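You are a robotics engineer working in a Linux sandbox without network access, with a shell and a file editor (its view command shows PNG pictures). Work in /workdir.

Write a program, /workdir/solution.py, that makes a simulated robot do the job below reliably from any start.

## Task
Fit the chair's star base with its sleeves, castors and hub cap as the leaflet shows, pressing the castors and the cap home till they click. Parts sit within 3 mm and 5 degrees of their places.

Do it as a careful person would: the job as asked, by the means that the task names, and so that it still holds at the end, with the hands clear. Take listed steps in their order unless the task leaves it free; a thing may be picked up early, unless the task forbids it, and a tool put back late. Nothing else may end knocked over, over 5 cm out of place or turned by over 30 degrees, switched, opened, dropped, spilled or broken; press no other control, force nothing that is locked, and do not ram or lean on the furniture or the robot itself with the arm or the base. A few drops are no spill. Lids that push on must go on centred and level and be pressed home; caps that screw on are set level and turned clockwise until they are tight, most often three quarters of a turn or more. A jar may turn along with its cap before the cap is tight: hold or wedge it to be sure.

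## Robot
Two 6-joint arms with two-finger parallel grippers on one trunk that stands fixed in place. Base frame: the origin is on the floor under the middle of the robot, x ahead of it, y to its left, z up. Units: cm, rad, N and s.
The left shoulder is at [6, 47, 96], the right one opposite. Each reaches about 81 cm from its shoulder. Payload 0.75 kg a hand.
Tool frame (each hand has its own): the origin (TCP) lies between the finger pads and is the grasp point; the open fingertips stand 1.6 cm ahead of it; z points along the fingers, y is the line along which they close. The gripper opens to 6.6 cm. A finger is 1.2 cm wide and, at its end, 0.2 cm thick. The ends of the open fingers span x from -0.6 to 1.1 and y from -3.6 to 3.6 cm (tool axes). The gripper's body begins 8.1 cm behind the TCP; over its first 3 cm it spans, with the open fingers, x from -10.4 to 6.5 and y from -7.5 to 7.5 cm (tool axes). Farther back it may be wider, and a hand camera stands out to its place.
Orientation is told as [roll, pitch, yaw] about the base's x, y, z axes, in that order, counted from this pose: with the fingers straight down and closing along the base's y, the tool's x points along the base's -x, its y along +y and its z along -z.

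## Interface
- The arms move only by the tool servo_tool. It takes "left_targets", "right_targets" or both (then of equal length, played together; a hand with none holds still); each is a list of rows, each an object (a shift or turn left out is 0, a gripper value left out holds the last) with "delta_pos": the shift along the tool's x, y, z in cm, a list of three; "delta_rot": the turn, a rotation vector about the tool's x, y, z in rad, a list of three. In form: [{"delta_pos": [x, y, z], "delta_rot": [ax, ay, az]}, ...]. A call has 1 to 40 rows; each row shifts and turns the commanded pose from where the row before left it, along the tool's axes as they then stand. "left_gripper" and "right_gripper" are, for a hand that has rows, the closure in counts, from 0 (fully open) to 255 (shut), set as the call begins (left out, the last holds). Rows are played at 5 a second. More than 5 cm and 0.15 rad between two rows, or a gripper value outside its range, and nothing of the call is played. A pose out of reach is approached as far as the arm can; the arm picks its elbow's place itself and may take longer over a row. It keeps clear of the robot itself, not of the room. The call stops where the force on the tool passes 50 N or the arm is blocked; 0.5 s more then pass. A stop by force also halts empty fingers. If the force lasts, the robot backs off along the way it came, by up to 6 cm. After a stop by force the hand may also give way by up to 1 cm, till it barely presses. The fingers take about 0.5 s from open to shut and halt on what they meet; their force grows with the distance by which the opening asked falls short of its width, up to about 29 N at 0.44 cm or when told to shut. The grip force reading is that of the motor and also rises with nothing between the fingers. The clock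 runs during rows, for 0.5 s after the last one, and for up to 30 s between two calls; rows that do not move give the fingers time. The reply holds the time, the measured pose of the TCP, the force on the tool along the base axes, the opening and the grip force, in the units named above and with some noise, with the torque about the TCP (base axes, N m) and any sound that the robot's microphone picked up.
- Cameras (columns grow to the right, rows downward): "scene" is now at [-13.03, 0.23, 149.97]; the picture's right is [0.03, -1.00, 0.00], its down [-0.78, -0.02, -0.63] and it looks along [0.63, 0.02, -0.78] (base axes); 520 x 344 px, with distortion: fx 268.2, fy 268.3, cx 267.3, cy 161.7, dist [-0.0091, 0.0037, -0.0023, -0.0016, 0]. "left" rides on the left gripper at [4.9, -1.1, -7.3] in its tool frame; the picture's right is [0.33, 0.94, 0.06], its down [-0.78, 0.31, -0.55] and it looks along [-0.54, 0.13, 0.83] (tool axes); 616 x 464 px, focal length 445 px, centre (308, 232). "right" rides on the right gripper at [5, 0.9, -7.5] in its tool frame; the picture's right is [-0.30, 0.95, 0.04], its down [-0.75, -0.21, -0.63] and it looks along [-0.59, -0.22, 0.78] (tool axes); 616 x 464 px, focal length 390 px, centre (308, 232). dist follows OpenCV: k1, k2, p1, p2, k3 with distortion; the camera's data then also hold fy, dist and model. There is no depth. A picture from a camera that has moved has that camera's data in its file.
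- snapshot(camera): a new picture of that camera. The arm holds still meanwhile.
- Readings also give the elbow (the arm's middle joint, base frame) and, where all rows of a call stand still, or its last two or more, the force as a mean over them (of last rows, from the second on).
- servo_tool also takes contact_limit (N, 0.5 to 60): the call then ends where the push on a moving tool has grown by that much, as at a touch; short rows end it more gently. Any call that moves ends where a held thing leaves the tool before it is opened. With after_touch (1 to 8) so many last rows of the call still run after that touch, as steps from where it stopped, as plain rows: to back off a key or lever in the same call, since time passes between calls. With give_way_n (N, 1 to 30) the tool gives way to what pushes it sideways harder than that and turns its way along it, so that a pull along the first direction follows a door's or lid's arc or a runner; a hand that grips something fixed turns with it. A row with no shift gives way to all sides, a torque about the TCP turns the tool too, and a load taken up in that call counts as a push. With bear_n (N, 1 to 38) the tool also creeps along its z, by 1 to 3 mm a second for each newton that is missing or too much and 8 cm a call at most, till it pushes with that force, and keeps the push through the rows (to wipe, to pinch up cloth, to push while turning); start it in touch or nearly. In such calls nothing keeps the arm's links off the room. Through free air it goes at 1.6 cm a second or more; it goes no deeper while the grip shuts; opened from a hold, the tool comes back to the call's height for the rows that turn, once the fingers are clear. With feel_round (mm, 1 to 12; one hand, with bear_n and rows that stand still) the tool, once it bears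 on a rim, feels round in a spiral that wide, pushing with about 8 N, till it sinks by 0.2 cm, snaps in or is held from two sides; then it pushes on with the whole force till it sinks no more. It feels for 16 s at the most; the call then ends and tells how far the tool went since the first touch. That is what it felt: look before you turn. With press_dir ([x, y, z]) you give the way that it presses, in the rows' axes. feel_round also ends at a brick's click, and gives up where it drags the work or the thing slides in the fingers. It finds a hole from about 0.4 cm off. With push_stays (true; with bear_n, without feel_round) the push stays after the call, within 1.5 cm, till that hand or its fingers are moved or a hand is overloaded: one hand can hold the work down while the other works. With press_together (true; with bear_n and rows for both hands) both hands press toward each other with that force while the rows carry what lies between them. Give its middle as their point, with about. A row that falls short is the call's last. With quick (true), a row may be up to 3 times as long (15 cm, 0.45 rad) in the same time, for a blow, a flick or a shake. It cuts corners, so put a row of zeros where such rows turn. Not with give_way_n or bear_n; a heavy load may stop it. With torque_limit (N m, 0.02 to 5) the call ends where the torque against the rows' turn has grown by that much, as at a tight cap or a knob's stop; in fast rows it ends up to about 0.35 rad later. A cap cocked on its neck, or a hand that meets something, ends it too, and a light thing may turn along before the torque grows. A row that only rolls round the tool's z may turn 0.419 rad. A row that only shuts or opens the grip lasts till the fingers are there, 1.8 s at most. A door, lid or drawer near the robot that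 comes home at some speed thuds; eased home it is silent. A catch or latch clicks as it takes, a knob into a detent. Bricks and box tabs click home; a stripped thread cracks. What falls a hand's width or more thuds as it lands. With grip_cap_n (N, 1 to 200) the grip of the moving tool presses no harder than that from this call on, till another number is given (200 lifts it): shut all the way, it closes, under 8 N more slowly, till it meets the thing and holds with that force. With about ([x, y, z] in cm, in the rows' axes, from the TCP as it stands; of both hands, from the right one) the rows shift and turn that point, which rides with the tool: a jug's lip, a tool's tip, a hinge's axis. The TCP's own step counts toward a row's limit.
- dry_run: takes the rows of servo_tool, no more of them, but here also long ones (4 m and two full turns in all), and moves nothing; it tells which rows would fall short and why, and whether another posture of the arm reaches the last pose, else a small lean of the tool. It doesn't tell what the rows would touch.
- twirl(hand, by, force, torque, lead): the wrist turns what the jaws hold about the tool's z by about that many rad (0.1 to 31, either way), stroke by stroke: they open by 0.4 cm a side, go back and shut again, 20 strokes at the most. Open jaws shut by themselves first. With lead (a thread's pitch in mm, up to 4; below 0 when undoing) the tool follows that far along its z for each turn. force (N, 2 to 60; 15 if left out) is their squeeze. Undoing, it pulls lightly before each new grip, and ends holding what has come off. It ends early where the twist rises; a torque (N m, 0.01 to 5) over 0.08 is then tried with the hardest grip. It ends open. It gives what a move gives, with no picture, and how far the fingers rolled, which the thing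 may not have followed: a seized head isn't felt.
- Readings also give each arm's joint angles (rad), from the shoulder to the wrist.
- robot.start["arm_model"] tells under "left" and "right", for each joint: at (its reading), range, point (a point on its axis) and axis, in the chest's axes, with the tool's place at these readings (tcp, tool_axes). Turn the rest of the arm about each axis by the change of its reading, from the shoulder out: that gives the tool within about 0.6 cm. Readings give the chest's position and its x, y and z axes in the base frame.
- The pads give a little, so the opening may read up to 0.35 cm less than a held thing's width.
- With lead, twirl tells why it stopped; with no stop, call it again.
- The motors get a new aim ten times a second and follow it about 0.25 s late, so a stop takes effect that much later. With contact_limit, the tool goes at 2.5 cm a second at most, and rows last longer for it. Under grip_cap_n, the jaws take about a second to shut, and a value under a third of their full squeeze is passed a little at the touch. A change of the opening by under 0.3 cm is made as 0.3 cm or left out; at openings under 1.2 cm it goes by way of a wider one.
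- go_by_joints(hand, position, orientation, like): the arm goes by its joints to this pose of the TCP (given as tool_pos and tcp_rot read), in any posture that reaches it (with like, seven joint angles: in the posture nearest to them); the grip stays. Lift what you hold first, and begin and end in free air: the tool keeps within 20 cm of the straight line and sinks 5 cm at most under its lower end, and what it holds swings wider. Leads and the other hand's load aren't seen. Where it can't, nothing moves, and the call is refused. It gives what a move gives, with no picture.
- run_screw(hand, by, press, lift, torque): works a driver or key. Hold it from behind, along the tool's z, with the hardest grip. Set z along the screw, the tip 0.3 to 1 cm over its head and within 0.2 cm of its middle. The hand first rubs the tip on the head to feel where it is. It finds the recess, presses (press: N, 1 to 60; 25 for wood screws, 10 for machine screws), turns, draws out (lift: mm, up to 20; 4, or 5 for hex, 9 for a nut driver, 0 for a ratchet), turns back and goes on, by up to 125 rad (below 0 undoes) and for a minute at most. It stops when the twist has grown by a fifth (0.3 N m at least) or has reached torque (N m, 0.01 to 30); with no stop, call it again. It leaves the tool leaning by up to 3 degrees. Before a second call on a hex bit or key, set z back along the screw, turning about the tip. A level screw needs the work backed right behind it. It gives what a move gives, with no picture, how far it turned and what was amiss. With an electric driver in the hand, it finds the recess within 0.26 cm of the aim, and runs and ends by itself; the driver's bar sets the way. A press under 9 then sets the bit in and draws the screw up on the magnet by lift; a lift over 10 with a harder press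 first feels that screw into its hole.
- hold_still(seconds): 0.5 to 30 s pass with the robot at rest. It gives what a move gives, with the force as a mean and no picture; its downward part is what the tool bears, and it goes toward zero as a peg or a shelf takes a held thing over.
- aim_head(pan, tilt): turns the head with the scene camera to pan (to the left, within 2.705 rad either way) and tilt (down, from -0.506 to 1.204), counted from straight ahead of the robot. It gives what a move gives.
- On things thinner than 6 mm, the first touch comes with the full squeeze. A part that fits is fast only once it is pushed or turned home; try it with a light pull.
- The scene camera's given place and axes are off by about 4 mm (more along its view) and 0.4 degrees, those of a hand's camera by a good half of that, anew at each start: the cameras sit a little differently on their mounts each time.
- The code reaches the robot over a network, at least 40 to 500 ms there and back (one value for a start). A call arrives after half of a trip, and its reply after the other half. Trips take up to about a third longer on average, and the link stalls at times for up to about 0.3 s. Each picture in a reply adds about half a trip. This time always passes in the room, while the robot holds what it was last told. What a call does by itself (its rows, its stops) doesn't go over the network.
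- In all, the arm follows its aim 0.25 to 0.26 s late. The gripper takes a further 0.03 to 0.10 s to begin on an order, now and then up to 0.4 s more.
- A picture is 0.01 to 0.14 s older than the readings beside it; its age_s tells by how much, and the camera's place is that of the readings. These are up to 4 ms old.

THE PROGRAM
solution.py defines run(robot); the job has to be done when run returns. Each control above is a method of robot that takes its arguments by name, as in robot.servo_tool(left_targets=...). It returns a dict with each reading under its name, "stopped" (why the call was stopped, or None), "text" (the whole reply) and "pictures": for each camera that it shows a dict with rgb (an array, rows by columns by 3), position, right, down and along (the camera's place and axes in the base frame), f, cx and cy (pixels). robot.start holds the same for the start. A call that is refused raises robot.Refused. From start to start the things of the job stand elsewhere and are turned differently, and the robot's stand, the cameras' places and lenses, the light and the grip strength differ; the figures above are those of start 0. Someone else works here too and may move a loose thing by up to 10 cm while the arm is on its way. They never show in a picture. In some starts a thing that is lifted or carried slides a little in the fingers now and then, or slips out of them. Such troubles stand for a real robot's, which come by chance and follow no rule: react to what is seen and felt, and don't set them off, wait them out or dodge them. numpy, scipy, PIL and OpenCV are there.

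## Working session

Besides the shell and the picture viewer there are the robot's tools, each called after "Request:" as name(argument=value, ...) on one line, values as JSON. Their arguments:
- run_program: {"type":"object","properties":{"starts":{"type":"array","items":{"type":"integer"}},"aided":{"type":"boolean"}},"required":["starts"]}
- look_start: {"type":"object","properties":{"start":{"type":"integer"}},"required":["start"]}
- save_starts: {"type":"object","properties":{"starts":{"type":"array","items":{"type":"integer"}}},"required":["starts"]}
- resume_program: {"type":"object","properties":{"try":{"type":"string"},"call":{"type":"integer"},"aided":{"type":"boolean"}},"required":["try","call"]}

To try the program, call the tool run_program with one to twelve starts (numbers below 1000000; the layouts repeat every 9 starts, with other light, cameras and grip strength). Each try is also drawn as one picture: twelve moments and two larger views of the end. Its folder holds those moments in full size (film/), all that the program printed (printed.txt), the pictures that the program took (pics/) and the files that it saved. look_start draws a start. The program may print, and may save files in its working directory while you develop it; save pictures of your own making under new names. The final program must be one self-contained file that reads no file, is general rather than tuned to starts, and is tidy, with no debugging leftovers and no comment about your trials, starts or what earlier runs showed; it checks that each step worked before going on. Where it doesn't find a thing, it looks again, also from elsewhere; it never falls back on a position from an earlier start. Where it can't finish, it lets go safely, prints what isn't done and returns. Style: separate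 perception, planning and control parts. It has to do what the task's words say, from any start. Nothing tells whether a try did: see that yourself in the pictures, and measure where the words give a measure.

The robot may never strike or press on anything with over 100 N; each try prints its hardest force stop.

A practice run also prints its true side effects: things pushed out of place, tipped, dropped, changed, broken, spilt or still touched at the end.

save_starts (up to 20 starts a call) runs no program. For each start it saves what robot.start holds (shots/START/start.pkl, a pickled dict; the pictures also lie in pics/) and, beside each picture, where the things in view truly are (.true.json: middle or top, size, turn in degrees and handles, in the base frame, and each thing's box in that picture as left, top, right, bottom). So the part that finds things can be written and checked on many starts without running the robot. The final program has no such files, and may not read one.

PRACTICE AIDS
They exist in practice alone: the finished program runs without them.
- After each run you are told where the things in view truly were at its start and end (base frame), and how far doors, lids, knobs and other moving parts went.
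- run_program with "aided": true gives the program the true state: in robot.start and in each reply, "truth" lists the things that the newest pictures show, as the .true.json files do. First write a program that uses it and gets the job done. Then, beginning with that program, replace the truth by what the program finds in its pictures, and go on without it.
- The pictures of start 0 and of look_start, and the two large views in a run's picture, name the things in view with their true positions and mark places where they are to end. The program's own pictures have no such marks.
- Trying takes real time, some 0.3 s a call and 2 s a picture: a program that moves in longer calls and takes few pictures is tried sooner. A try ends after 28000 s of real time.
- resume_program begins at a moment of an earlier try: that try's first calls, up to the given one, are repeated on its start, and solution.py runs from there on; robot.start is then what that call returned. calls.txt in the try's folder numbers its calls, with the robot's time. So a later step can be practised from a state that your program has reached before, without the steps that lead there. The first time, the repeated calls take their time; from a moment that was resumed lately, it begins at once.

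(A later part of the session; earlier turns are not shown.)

Request:
run_program(starts=[1,2,3,4,5,6,7,8], aided=true)

```text
start 1: the program ran to its end; ended at 351 s after 160 calls; force stops 0; side effects: none; picture: runs/019_start1/film.png
truly, at the start (base frame, cm): star base middle [53.3, 0.7, 76.1], turned -89.0 degrees; castor sleeve middle [30.2, 37.1, 76.3], turned -73.0 degrees; castor sleeve middle [38.7, 36.6, 76.3], turned -106.0 degrees; castor sleeve middle [42.5, 36.0, 76.3], turned -102.0 degrees; castor sleeve middle [46.5, 36.5, 76.3], turned -82.0 degrees; castor sleeve middle [53.0, 35.9, 76.3], turned -72.0 degrees; twin castor middle [35.0, -36.2, 78.2], turned 0.0 degrees; twin castor middle [35.1, -45.9, 78.2], turned 0.0 degrees; twin castor middle [45.0, -36.2, 78.2], turned 0.0 degrees; twin castor middle [45.1, -45.8, 78.2], turned 0.0 degrees; twin castor middle [55.1, -36.1, 78.2], turned 0.0 degrees; hub cap middle [38.4, 51.4, 74.6], turned 106.0 degrees
truly, at the end (base frame, cm): star base middle [53.3, 0.7, 76.1], turned -89.0 degrees; castor sleeve middle [30.6, 37.0, 76.3], turned -73.0 degrees; castor sleeve middle [38.4, 36.5, 76.3], turned -105.0 degrees; castor sleeve middle [41.5, 36.5, 75.7], turned -148.0 degrees; castor sleeve middle [46.5, 36.5, 76.3], turned -82.0 degrees; castor sleeve middle [53.3, 35.7, 76.3], turned -72.0 degrees; twin castor middle [35.0, -36.2, 78.2], turned 0.0 degrees; twin castor middle [31.3, -46.1, 77.6], turned 2.0 degrees; twin castor middle [45.0, -36.2, 78.2], turned 0.0 degrees; twin castor middle [61.7, -46.0, 77.6], turned -176.0 degrees; twin castor middle [71.7, -24.2, 76.0], turned -117.0 degrees; hub cap middle [41.3, 51.3, 74.6], turned 106.0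 degrees

start 2: the program ran to its end; ended at 326 s after 156 calls; force stops 0; side effects: none; picture: runs/019_start2/film.png
truly, at the start (base frame, cm): star base middle [52.1, 8.3, 77.4], turned -86.0 degrees; castor sleeve middle [29.1, 41.6, 77.5], turned -74.0 degrees; castor sleeve middle [36.2, 39.6, 77.5], turned -81.0 degrees; castor sleeve middle [42.3, 40.0, 77.5], turned -69.0 degrees; castor sleeve middle [45.7, 41.9, 77.5], turned -94.0 degrees; castor sleeve middle [52.8, 45.0, 77.5], turned -78.0 degrees; twin castor middle [41.6, -32.7, 79.4], turned 6.0 degrees; twin castor middle [42.5, -41.9, 79.4], turned 6.0 degrees; twin castor middle [51.2, -31.7, 79.4], turned 6.0 degrees; twin castor middle [52.2, -40.9, 79.4], turned 6.0 degrees; twin castor middle [60.8, -30.7, 79.4], turned 6.0 degrees; hub cap middle [29.8, 49.5, 75.9], turned 99.0 degrees
truly, at the end (base frame, cm): star base middle [52.1, 8.3, 77.4], turned -86.0 degrees; castor sleeve middle [29.0, 41.4, 77.5], turned -73.0 degrees; castor sleeve middle [36.2, 39.6, 77.5], turned -81.0 degrees; castor sleeve middle [42.7, 40.0, 77.5], turned -70.0 degrees; castor sleeve middle [45.7, 41.9, 77.5], turned -94.0 degrees; castor sleeve middle [53.3, 44.8, 77.5], turned -78.0 degrees; twin castor middle [41.6, -32.7, 79.4], turned 6.0 degrees; twin castor middle [38.8, -42.6, 78.8], turned 22.0 degrees; twin castor middle [51.2, -31.7, 79.4], turned 6.0 degrees; twin castor middle [77.5, -40.7, 77.3], turned 154.0 degrees; twin castor middle [82.8, -30.7, 77.3], turned -175.0 degrees; hub cap middle [29.7, 49.3, 75.9], turned 99.0 degrees

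start 3: the program ran to its end; ended at 318 s after 156 calls; force stops 0; side effects: new castor is still touched; castor sleeve was dropped, not set down; picture: runs/019_start3/film.png
truly, at the start (base frame, cm): star base middle [53.2, 1.2, 76.0], turned -97.0 degrees; castor sleeve middle [42.4, 36.7, 76.1], turned -86.0 degrees; castor sleeve middle [47.1, 33.4, 76.1], turned -102.0 degrees; castor sleeve middle [51.2, 33.2, 76.1], turned -81.0 degrees; castor sleeve middle [57.8, 32.9, 76.1], turned -92.0 degrees; castor sleeve middle [62.2, 35.4, 76.1], turned -102.0 degrees; twin castor middle [37.0, -38.5, 77.9], turned -5.0 degrees; twin castor middle [36.2, -47.5, 77.9], turned -5.0 degrees; twin castor middle [46.3, -39.4, 77.9], turned -5.0 degrees; twin castor middle [45.5, -48.4, 77.9], turned -5.0 degrees; twin castor middle [55.7, -40.3, 77.9], turned -5.0 degrees; hub cap middle [51.6, 40.7, 74.6], turned 96.0 degrees
truly, at the end (base frame, cm): star base middle [53.2, 1.2, 76.0], turned -97.0 degrees; castor sleeve middle [42.4, 28.8, 75.0], turned -86.0 degrees; castor sleeve middle [48.5, 36.5, 75.6], turned -18.0 degrees; castor sleeve middle [62.0, 27.0, 74.5], turned -157.0 degrees; castor sleeve middle [57.8, 32.9, 76.1], turned -92.0 degrees; castor sleeve middle [57.0, 19.0, 74.5], turned -8.0 degrees; twin castor middle [37.1, -37.9, 77.9], turned 10.0 degrees; twin castor middle [19.5, -44.9, 75.8], turned -108.0 degrees; twin castor middle [46.3, -39.4, 78.0], turned -2.0 degrees; twin castor middle [40.5, -47.9, 77.7], turned 176.0 degrees; twin castor middle [72.3, -40.6, 75.7], turned -141.0 degrees; hub cap middle [51.5, 29.0, 74.6], turned -148.0 degrees

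start 4: the program ran to its end; ended at 332 s after 156 calls; force stops 0; side effects: none; picture: runs/019_start4/film.png
truly, at the start (base frame, cm): star base middle [51.3, -3.2, 76.1], turned -85.0 degrees; castor sleeve middle [34.8, 35.9, 76.3], turned -103.0 degrees; castor sleeve middle [39.6, 35.8, 76.3], turned -104.0 degrees; castor sleeve middle [45.1, 35.3, 76.3], turned -106.0 degrees; castor sleeve middle [52.9, 33.7, 76.3], turned -89.0 degrees; castor sleeve middle [58.5, 32.6, 76.3], turned -92.0 degrees; twin castor middle [32.3, -39.9, 78.1], turned -5.0 degrees; twin castor middle [31.6, -49.1, 78.1], turned -5.0 degrees; twin castor middle [41.9, -40.7, 78.1], turned -5.0 degrees; twin castor middle [41.1, -49.9, 78.1], turned -5.0 degrees; twin castor middle [51.4, -41.5, 78.1], turned -5.0 degrees; hub cap middle [52.5, 39.3, 74.7], turned 68.0 degrees
truly, at the end (base frame, cm): star base middle [51.3, -3.2, 76.1], turned -85.0 degrees; castor sleeve middle [34.9, 36.1, 76.3], turned -103.0 degrees; castor sleeve middle [39.6, 35.8, 76.3], turned -104.0 degrees; castor sleeve middle [44.9, 33.9, 75.8], turned -151.0 degrees; castor sleeve middle [52.9, 33.7, 76.3], turned -89.0 degrees; castor sleeve middle [58.4, 32.6, 76.3], turned -91.0 degrees; twin castor middle [32.3, -39.9, 78.1], turned -5.0 degrees; twin castor middle [35.7, -49.6, 80.1], turned 178.0 degrees; twin castor middle [41.9, -40.7, 78.1], turned -5.0 degrees; twin castor middle [63.7, -53.5, 76.0], turned 150.0 degrees; twin castor middle [74.4, -46.2, 76.0], turned 133.0 degrees; hub cap middle [52.8, 39.1, 74.7], turned 67.0 degrees

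start 5: the program ran to its end; ended at 292 s after 146 calls; force stops 0; side effects: none; picture: runs/019_start5/film.png
truly, at the start (base frame, cm): star base middle [49.3, -4.1, 76.2], turned -96.0 degrees; castor sleeve middle [33.0, 33.6, 76.4], turned -101.0 degrees; castor sleeve middle [40.2, 33.1, 76.4], turned -85.0 degrees; castor sleeve middle [45.8, 37.0, 76.4], turned -86.0 degrees; castor sleeve middle [52.8, 34.6, 76.4], turned -74.0 degrees; castor sleeve middle [58.1, 33.3, 76.4], turned -81.0 degrees; twin castor middle [34.4, -38.9, 78.3], turned -2.0 degrees; twin castor middle [34.0, -48.4, 78.3], turned -2.0 degrees; twin castor middle [44.3, -39.3, 78.3], turned -2.0 degrees; twin castor middle [43.9, -48.9, 78.3], turned -2.0 degrees; twin castor middle [54.2, -39.7, 78.3], turned -2.0 degrees; hub cap middle [58.1, 47.2, 74.8], turned 110.0 degrees
truly, at the end (base frame, cm): star base middle [49.3, -4.1, 76.2], turned -96.0 degrees; castor sleeve middle [34.2, 34.0, 76.4], turned -102.0 degrees; castor sleeve middle [40.2, 33.1, 76.4], turned -85.0 degrees; castor sleeve middle [48.0, 33.8, 75.8], turned -103.0 degrees; castor sleeve middle [52.8, 34.6, 76.4], turned -74.0 degrees; castor sleeve middle [58.1, 33.3, 76.4], turned -81.0 degrees; twin castor middle [34.4, -38.9, 78.3], turned -2.0 degrees; twin castor middle [37.1, -59.5, 76.0], turned 132.0 degrees; twin castor middle [44.3, -39.3, 78.3], turned -2.0 degrees; twin castor middle [64.0, -47.9, 76.1], turned -155.0 degrees; twin castor middle [77.5, -41.5, 76.0], turned 79.0 degrees; hub cap middle [59.6, 49.3, 74.8], turned 110.0 degrees

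start 6: the program ran to its end; ended at 316 s after 158 calls; force stops 0; side effects: none; picture: runs/019_start6/film.png
truly, at the start (base frame, cm): star base middle [53.4, -1.7, 76.2], turned -89.0 degrees; castor sleeve middle [35.0, 32.2, 76.4], turned -104.0 degrees; castor sleeve middle [41.5, 34.2, 76.4], turned -83.0 degrees; castor sleeve middle [45.7, 36.5, 76.4], turned -70.0 degrees; castor sleeve middle [51.9, 36.3, 76.4], turned -82.0 degrees; castor sleeve middle [57.0, 37.1, 76.4], turned -75.0 degrees; twin castor middle [43.7, -39.7, 78.4], turned 5.0 degrees; twin castor middle [44.6, -49.4, 78.4], turned 5.0 degrees; twin castor middle [53.8, -38.9, 78.4], turned 5.0 degrees; twin castor middle [54.6, -48.5, 78.4], turned 5.0 degrees; twin castor middle [63.8, -38.0, 78.4], turned 5.0 degrees; hub cap middle [53.5, 45.3, 74.7], turned 55.0 degrees
truly, at the end (base frame, cm): star base middle [53.4, -1.7, 76.2], turned -89.0 degrees; castor sleeve middle [41.4, 28.9, 75.2], turned -120.0 degrees; castor sleeve middle [41.5, 34.2, 76.4], turned -83.0 degrees; castor sleeve middle [46.2, 36.6, 76.4], turned -70.0 degrees; castor sleeve middle [51.9, 36.3, 76.4], turned -82.0 degrees; castor sleeve middle [57.4, 37.4, 76.4], turned -75.0 degrees; twin castor middle [43.7, -39.7, 78.3], turned 6.0 degrees; twin castor middle [48.0, -42.3, 78.9], turned 22.0 degrees; twin castor middle [53.8, -38.7, 78.3], turned 9.0 degrees; twin castor middle [58.5, -49.2, 78.2], turned 6.0 degrees; twin castor middle [82.9, -34.5, 76.1], turned -132.0 degrees; hub cap middle [55.5, 44.9, 74.7], turned 55.0 degrees

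start 7: the program ran to its end; ended at 347 s after 156 calls; force stops 0; side effects: none; picture: runs/019_start7/film.png
truly, at the start (base frame, cm): star base middle [59.3, 11.0, 76.1], turned -91.0 degrees; castor sleeve middle [44.6, 43.8, 76.3], turned -110.0 degrees; castor sleeve middle [49.7, 44.3, 76.3], turned -89.0 degrees; castor sleeve middle [56.0, 44.0, 76.3], turned -88.0 degrees; castor sleeve middle [64.2, 44.7, 76.3], turned -91.0 degrees; castor sleeve middle [69.0, 45.0, 76.3], turned -113.0 degrees; twin castor middle [45.1, -29.0, 78.2], turned -3.0 degrees; twin castor middle [44.6, -38.4, 78.2], turned -3.0 degrees; twin castor middle [54.8, -29.6, 78.2], turned -3.0 degrees; twin castor middle [54.3, -38.9, 78.2], turned -3.0 degrees; twin castor middle [64.6, -30.1, 78.2], turned -3.0 degrees; hub cap middle [68.3, 52.0, 74.7], turned 136.0 degrees
truly, at the end (base frame, cm): star base middle [59.3, 11.0, 76.1], turned -91.0 degrees; castor sleeve middle [44.6, 43.7, 76.3], turned -110.0 degrees; castor sleeve middle [49.7, 43.8, 76.3], turned -89.0 degrees; castor sleeve middle [56.0, 44.0, 76.3], turned -88.0 degrees; castor sleeve middle [64.5, 44.7, 76.3], turned -90.0 degrees; castor sleeve middle [69.0, 45.0, 76.3], turned -113.0 degrees; twin castor middle [45.1, -29.0, 78.2], turned -3.0 degrees; twin castor middle [46.4, -38.5, 77.9], turned -2.0 degrees; twin castor middle [54.9, -29.6, 78.2], turned -3.0 degrees; twin castor middle [76.6, -34.6, 75.3], turned 126.0 degrees; twin castor middle [69.9, -36.2, 75.9], turned 142.0 degrees; hub cap middle [67.7, 53.4, 74.7], turned 136.0 degrees

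start 8: the program ran to its end; ended at 330 s after 158 calls; force stops 0; side effects: castor sleeve was dropped, not set down; picture: runs/019_start8/film.png
truly, at the start (base frame, cm): star base middle [53.4, 12.5, 75.9], turned -92.0 degrees; castor sleeve middle [33.6, 47.1, 76.0], turned -84.0 degrees; castor sleeve middle [40.4, 46.5, 76.0], turned -87.0 degrees; castor sleeve middle [45.5, 46.6, 76.0], turned -100.0 degrees; castor sleeve middle [49.5, 46.4, 76.0], turned -91.0 degrees; castor sleeve middle [55.9, 46.8, 76.0], turned -82.0 degrees; twin castor middle [35.7, -29.0, 77.9], turned -1.0 degrees; twin castor middle [35.5, -38.5, 77.9], turned -1.0 degrees; twin castor middle [45.5, -29.2, 77.9], turned -1.0 degrees; twin castor middle [45.4, -38.7, 77.9], turned -1.0 degrees; twin castor middle [55.4, -29.4, 77.9], turned -1.0 degrees; hub cap middle [47.1, 58.3, 74.4], turned 100.0 degrees
truly, at the end (base frame, cm): star base middle [53.4, 12.5, 75.9], turned -92.0 degrees; castor sleeve middle [33.8, 39.2, 74.8], turned -84.0 degrees; castor sleeve middle [40.4, 46.5, 76.0], turned -87.0 degrees; castor sleeve middle [45.5, 38.3, 74.8], turned -100.0 degrees; castor sleeve middle [47.3, 45.1, 75.5], turned -111.0 degrees; castor sleeve middle [55.8, 38.8, 74.8], turned -81.0 degrees; twin castor middle [35.5, -28.1, 77.9], turned 28.0 degrees; twin castor middle [24.9, -37.4, 75.6], turned -25.0 degrees; twin castor middle [45.4, -28.2, 77.9], turned 29.0 degrees; twin castor middle [34.8, -40.6, 78.4], turned -93.0 degrees; twin castor middle [77.8, -21.7, 75.8], turned 171.0 degrees; hub cap middle [47.1, 51.5, 74.4], turned 99.0 degrees
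```

```bash
cd /workdir && ls && ls src dev runs | head -120 && wc -l src/*.py && cat dev/b.sh
```

```text
__pycache__
dev
pics
runs
shots
solution.py
src
start0
tmp
dev:
b.sh
base0.py
crop.py
debug.py
e1.py
e2.py
e3.py
e4.py
ed.py
final.py
fit1.py
fit1b.py
fit1c.py
flip.py
fr.py
fr2.py
fr3.py
fw.py
fw017.py
kin0.py
ld.py
mont.py
replay.py
res.py
sh.py
t.sh
t1.py
t2.py
t3.py
t4.py
t5.py
t6.py
t7.py
t8.py
t8b.py
t8c.py
trace.py
vis0.py
x0.py
x1.py
x2.py
xb.sh
xp.py

runs:
002_start1
005_start1
006_start1
007_start1
008_start1
008_start12
008_start4
009_start1
010_start1
011_start1
012_start1
013_start1
014_start100
014_start101
014_start102
014_start103
014_start104
014_start105
014_start106
014_start107
014_start99
015_start103
016_start103
017_start100
017_start103
017_start104
017_start106
017_start99
018_start102
018_start105
018_start108
018_start109
018_start110
018_start111
018_start112
018_start113
018_start114
018_start115
018_start116
018_start117
019_start1
019_start2
019_start3
019_start4
019_start5
019_start6
019_start7
019_start8

src:
10_geometry.py
20_shapes.py
30_vision.py
35_belief.py
50_planning.py
60_control.py
70_scout.py
80_job.py
  167 src/10_geometry.py
  146 src/20_shapes.py
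  214 src/30_vision.py
  243 src/35_belief.py
  162 src/50_planning.py
  174 src/60_control.py
   99 src/70_scout.py
  266 src/80_job.py
 1471 total
cd /workdir; cat src/[1-8]*.py > dev/final.py; cat dev/final.py dev/debug.py dev/trace.py $@ > dev/fw.py; cp dev/fw.py solution.py; python3 -c "import solution"
```

```bash
cd /workdir && cat src/00* src/10_geometry.py src/20_shapes.py 2>/dev/null
```

```text
"""Fit a chair's star base with its five sleeves, five castors and hub cap.

The parts go on in the leaflet's order.  Both hands turn the base on the table to bring
each leg within reach.  Lengths are in cm, angles in rad; a pose is a 4 x 4 matrix.
"""
from collections import namedtuple
from copy import copy
from dataclasses import dataclass
from itertools import product

import cv2
import numpy as np
from scipy.spatial import ConvexHull
from scipy.spatial.transform import Rotation

SIDES = ("left", "right")
OPEN_GAP = 6.6


class Trouble(Exception):
    """A step did not work."""


# ======================================================================================
# Geometry
# ======================================================================================

DOWN = np.diag([-1.0, 1.0, -1.0, 1.0])  # the tool with its fingers straight down


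def pose(position=(0, 0, 0), rotation=None):
    result = np.eye(4)
    result[:3, 3] = position
    if rotation is not None:
        result[:3, :3] = rotation
    return result


def shift(x=0.0, y=0.0, z=0.0):
    return pose((x, y, z))


def turn(x=0.0, y=0.0, z=0.0):
    """The pose that turns by a rotation vector."""
    return pose(rotation=cv2.Rodrigues(np.array([x, y, z], float))[0])


def nudge(step):
    """The pose of a shift and a rotation vector, given as six numbers."""
    return pose(step[:3], cv2.Rodrigues(np.array(step[3:], float))[0])


def hand_pose(position, yaw=0.0, tilt=0.0):
    """A tool that faces along yaw, its fingers tilted forward from straight down."""
    return pose(position) @ turn(z=yaw) @ turn(y=-tilt) @ DOWN


def scaled(frame, factor):
    return pose(frame[:3, 3] * factor, frame[:3, :3])


def inverse(frame):
    return pose(-frame[:3, 3] @ frame[:3, :3], frame[:3, :3].T)


def step_between(first, second):
    """The shift and rotation vector, in the axes of first, that lead to second."""
    change = inverse(first) @ second
    return np.r_[change[:3, 3], Rotation.from_matrix(change[:3, :3]).as_rotvec()]


def moved(frame, points):
    return np.asarray(points, float) @ frame[:3, :3].T + frame[:3, 3]


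def unit(vectors):
    return vectors / np.maximum(np.linalg.norm(vectors, axis=-1, keepdims=True), 1e-9)


def wrapped(angle):
    return (angle + np.pi) % (2 * np.pi) - np.pi


def heading(vector):
    return np.arctan2(vector[1], vector[0])


def apart(first, second):
    """The distance between two points as seen from above."""
    return np.hypot(first[0] - second[0], first[1] - second[1])


def lean(frame):
    """The angle between a pose's z and the vertical."""
    return np.arccos(np.clip(frame[2, 2], -1, 1))


def line(first, second, stride=3.0, swing=0.12):
    """Evenly spaced poses that lead from first (left out) to second."""
    step = step_between(first, second)
    count = int(np.ceil(max(np.linalg.norm(step[:3]) / stride, np.linalg.norm(step[3:]) / swing, 1)))
    return [first @ nudge(step * (i + 1) / count) for i in range(count)]


class Linkage:
    """Kinematics of one arm: waist, shoulder, elbow, forearm roll, wrist pitch, wrist roll."""

    JOINTS = [0, 1, 3, 4, 5, 6]
    NEUTRAL_AXES = np.eye(3)[[2, 1, 1, 2, 1, 2]]

    def __init__(self, model, chest):
        points, axes = np.array(model["point"]), np.array(model["axis"])
        back, neutral, self.signs = np.eye(4), [], np.ones(6)
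        for i, j in enumerate(self.JOINTS):
            neutral.append(moved(back, points[j]))
            self.signs[i] = np.sign(back[:3, :3] @ axes[j] @ self.NEUTRAL_AXES[i])
            back = back @ pose(points[j]) @ turn(*(-model["at"][j] * axes[j])) @ pose(-points[j])
        self.shoulder = np.round(chest, 1) + points[1]
        self.upper = (neutral[2] - neutral[1]) * [1, 0, 1]
        self.fore = np.linalg.norm(points[5] - points[3])
        self.hand = np.linalg.norm(model["tcp"] - points[5])
        self.limits = np.sort(np.array(model["range"])[self.JOINTS] * self.signs[:, None], axis=1)

    def frames(self, q):
        """The frames at the six joints and at the tool."""
        links = (self.shoulder, (0, 0, 0), self.upper, (0, 0, self.fore), (0, 0, 0), (0, 0, 0))
        chain, frame = [], np.eye(4)
        for link, axis, angle in zip(links, self.NEUTRAL_AXES, q):
            frame = frame @ pose(link, cv2.Rodrigues(axis * angle)[0])
            chain.append(frame)
        return chain + [frame @ shift(z=self.hand)]

    def forward(self, q):
        return self.frames(q)[-1]

    def levers(self, q, point):
        """The joints' torques (N m) for each newton that a point of the tool pushes down with."""
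        *joints, tool = self.frames(q)
        return np.array([np.cross(moved(tool, point) - frame[:3, 3], frame[:3, :3] @ axis)[2] / 100
                         for frame, axis in zip(joints, self.NEUTRAL_AXES)])

    def wrist(self, tool):
        """From the shoulder to the wrist."""
        return tool[:3, 3] - self.hand * tool[:3, 2] - self.shoulder

    def solve(self, tool):
        """The joint angles, elbow up, that put the tool at a pose."""
        wrist, upper = self.wrist(tool), np.linalg.norm(self.upper)
        crank = np.arctan2(self.upper[0], self.upper[2])
        bend = np.arccos(np.clip((wrist @ wrist - upper**2 - self.fore**2) / (2 * upper * self.fore), -1, 1))
        rise = np.arctan2(self.fore * np.sin(bend), upper + self.fore * np.cos(bend))
        waist, elbow = heading(wrist), bend + crank
        shoulder = np.arctan2(np.hypot(*wrist[:2]), wrist[2]) - rise - crank
        rest = (turn(z=waist) @ turn(y=shoulder + elbow)).T @ tool
        return np.array([waist, shoulder, elbow, heading(rest[:, 2]), lean(rest),
                         np.arctan2(rest[2, 1], -rest[2, 0])])

    def overhang(self, q):
        """How far, in m, the wrist stands out from the shoulder; the arm sags with it."""
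        return (self.upper[0] * np.cos(q[1]) + self.upper[2] * np.sin(q[1])
                + self.fore * np.sin(q[1] + q[2])) / 100

    def as_read(self, q):
        """Joint angles in the form that the robot uses."""
        return np.insert(q * self.signs, 2, 0.0).tolist()


# ======================================================================================
# The shapes of the parts, at their nominal size
# ======================================================================================

# An edge's tone tells whether its inside is the paler side, the darker side or either.
PALE, DARK, EITHER = range(3)
TONE_MIXES = np.array([[0.0, 0.0, 1.0], [-0.8, -0.2, 0.0]], np.float32)


class Piece:
    """A convex solid, or a flat face seen from one side.  Its outline is looked for if it has a tone."""

    def __init__(self, corners, tone=None, facing=None):
        self.corners, self.tone, self.facing = np.array(corners, float), tone, facing
        self.middle = (self.corners.min(0) + self.corners.max(0)) / 2
        self.radius = np.linalg.norm(self.corners - self.middle, axis=1).max()
        if facing is None:
            self.walls = np.unique(ConvexHull(self.corners).equations.round(5), axis=0)

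    def placed(self, frame):
        facing = None if self.facing is None else frame[:3, :3] @ self.facing
        return Piece(moved(frame, self.corners), self.tone, facing)

    def distance(self, points):
        """About how far the nearest of some points is from this solid; below zero inside."""
        return (points @ self.walls[:, :3].T + self.walls[:, 3]).max(1).min()

    def hides(self, eye, points, margin):
        """Which points lie in or behind this solid, grown by a margin, as seen from the eye."""
        rays = points - eye
        hidden = np.linalg.norm(np.cross(unit(rays), self.middle - eye), axis=1) < self.radius + margin
        if hidden.any():
            room = margin - self.walls[:, :3] @ eye - self.walls[:, 3]
            rate = rays[hidden] @ self.walls[:, :3].T + 1e-12
            enter = np.where(rate < 0, room / rate, 0).max(1)
            leave = np.where(rate > 0, room / rate, 1).min(1)
            hidden[hidden] = enter < np.minimum(leave, 1)
        return hidden


def circle(radius, height, count=48):
    angles = np.arange(count) * 2 * np.pi / count
    return np.c_[radius * np.cos(angles), radius * np.sin(angles), np.full(count, height)]


def lathed(profile, tone=None):
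    """A solid about z through (radius, height) pairs."""
    return Piece(np.vstack([circle(*ring) for ring in profile]), tone)


def disc(radius, height, tone, side=1):
    return Piece(circle(radius, height), tone, np.array([0, 0, side], float))


def placed(shape, frame):
    return [piece.placed(frame) for piece in shape]


def solids(shape):
    return [piece for piece in shape if piece.facing is None]


# The base has its origin on the table under the hub and its first leg along x.
LEG_STEP = 2 * np.pi / 5
LEG_LENGTH, LEG_TOP, SOCKET_TOP, HUB_TOP, BEVEL = 24.0, 2.83, 3.99, 5.1, 0.21


def leg_half_width(radius):
    return 2.489 - 0.0462 * radius


def base_shape():
    edge = np.array([[r, side * leg_half_width(r), LEG_TOP] for r in np.linspace(3.2, 22.9, 11) for side in (1, -1)])
    socket = [lathed([(1.85, 0), (1.85, SOCKET_TOP)]), disc(1.85, SOCKET_TOP, PALE), disc(0.805, SOCKET_TOP, DARK)]
    leg = [Piece(edge, PALE, np.array([0, 0, 1.0])), Piece(np.vstack([edge, edge * [1, 1, 0]]))]
    leg += placed(socket, shift(LEG_LENGTH))
    hub = [lathed([(4.116, 0), (4.116, HUB_TOP - 0.25)]), disc(4.116, HUB_TOP, PALE), disc(2.403, HUB_TOP, DARK)]
    return hub + [piece for i in range(5) for piece in placed(leg, turn(z=i * LEG_STEP))]


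# A part has its origin on its axis, in the face that it rests on when it is home.
SLEEVE_TOP = 0.95
AXLE = np.array([1.5, 0.0, 3.43])


def sleeve_shape():
    return [lathed([(1.174, 0), (1.174, 0.755), (1.15, 0.78)], PALE), disc(0.553, 0.78, DARK),
            lathed([(0.7, -2.15), (0.8, -2.0), (0.8, 0.1)], PALE)]


def castor_shape():
    wheel = [lathed([(2.443, 0.917), (2.443, 2.02), (2.112, 2.197)], EITHER), disc(1.746, 2.215, DARK)]
    profile = [(1.476, 4.82), (3.36, 4.12), (3.4, 2.2), (1.5, 1.0), (-0.9, 1.0), (-0.9, 3.15)]
    housing = [(x, y, z) for x, z in profile for y in (-0.573, 0.573)]
    body = [Piece(housing), Piece(housing[:4], EITHER, np.array([0.35, 0, 0.94])),
            lathed([(1.0, 0.137), (1.0, 2.2)], DARK), lathed([(1.05, 1.8), (1.05, 2.3)]),
            lathed([(0.35, -2.3), (0.55, -2.05), (0.55, 0.2)])]
    return body + [piece for side in (1, -1) for piece in placed(wheel, pose(AXLE) @ turn(side * np.pi / 2))]


def cap_shape():
    return [lathed([(2.817, 0), (2.817, 0.97), (2.547, 1.245), (1.2, 1.418)], EITHER), disc(2.817, 0.97, EITHER),
            lathed([(2.225, -0.773), (2.368, -0.63), (2.368, 0.1)])]


def all_round(rests, count, arc=2 * np.pi):
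    return [turn(z=i * arc / count) @ rest for rest in rests for i in range(count)]


@dataclass(frozen=True, eq=False)
class Kind:
    name: str
    count: int
    shape: list
    rests: list                 # the poses in which it stands ready, from the table's top
    radius: float
    middle: tuple = (0, 0, 0)
    foot: float = 0.0           # how deep it goes into its seat
    grip: tuple = (0, 0, 0)     # where the fingertips hold it
    width: float = 0.0          # its width there
    crown: tuple = (0, 0, 0)    # where a fingertip can bear on it from above
    tilt: float = 0.1           # the hand's tilt at which its camera sees enough of it
    is_round: bool = False
    clicks: bool = False


RACK_TOP, BLOCK_TOP = 1.18, 3.0
BASE = Kind("base", 1, base_shape(), all_round([pose()], 28, LEG_STEP), 25.9, grip=(21.2, 0, 1.3), width=3.0)
SLEEVE = Kind("sleeve", 5, sleeve_shape(), [shift(z=2.15 + RACK_TOP)], 1.2, middle=(0, 0, 0.4),
              foot=2.15, grip=(0, 0, 0.0), width=2.3, crown=(0, 0.8, SLEEVE_TOP), is_round=True)
CASTOR = Kind("castor", 5, castor_shape(), all_round([shift(z=BLOCK_TOP) @ turn(y=0.07)], 24), 3.0, middle=AXLE,
              foot=2.3, grip=(0.7, 0, 2.75), width=4.5, crown=(1.1, 1.4, 5.85), tilt=0.3, clicks=True)
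CAP = Kind("cap", 1, cap_shape(), [shift(z=0.773)], 2.85, middle=(0, 0, 0.5),
           foot=0.773, grip=(0, 0, 0.25), width=5.6, crown=(0, 0.6, 1.42), is_round=True, clicks=True)

FINGERTIP = np.array([0.5, 0.0, 1.6])      # midway between the fingers' ends, in the tool's frame
FINGER_CORNER = np.array([1.0, 0.0, 1.6])  # their lowest point when the hand tilts forward


def fingers_shape(gap):
    """Both fingers, in the tool's frame."""
    finger = np.array([[0.03, -0.13, 1.32], [1.11, -0.12, 1.33], [-2.23, 0.49, -5.0], [2.25, 2.81, -5.0],
                       [0.95, 0.1, 1.34], [-2.0, 2.8, -5.0], [2.0, 0.5, -5.0]])
    return [Piece((finger + [0, gap / 2, 0]) * [1, side, 1], DARK) for side in (1, -1)]
```

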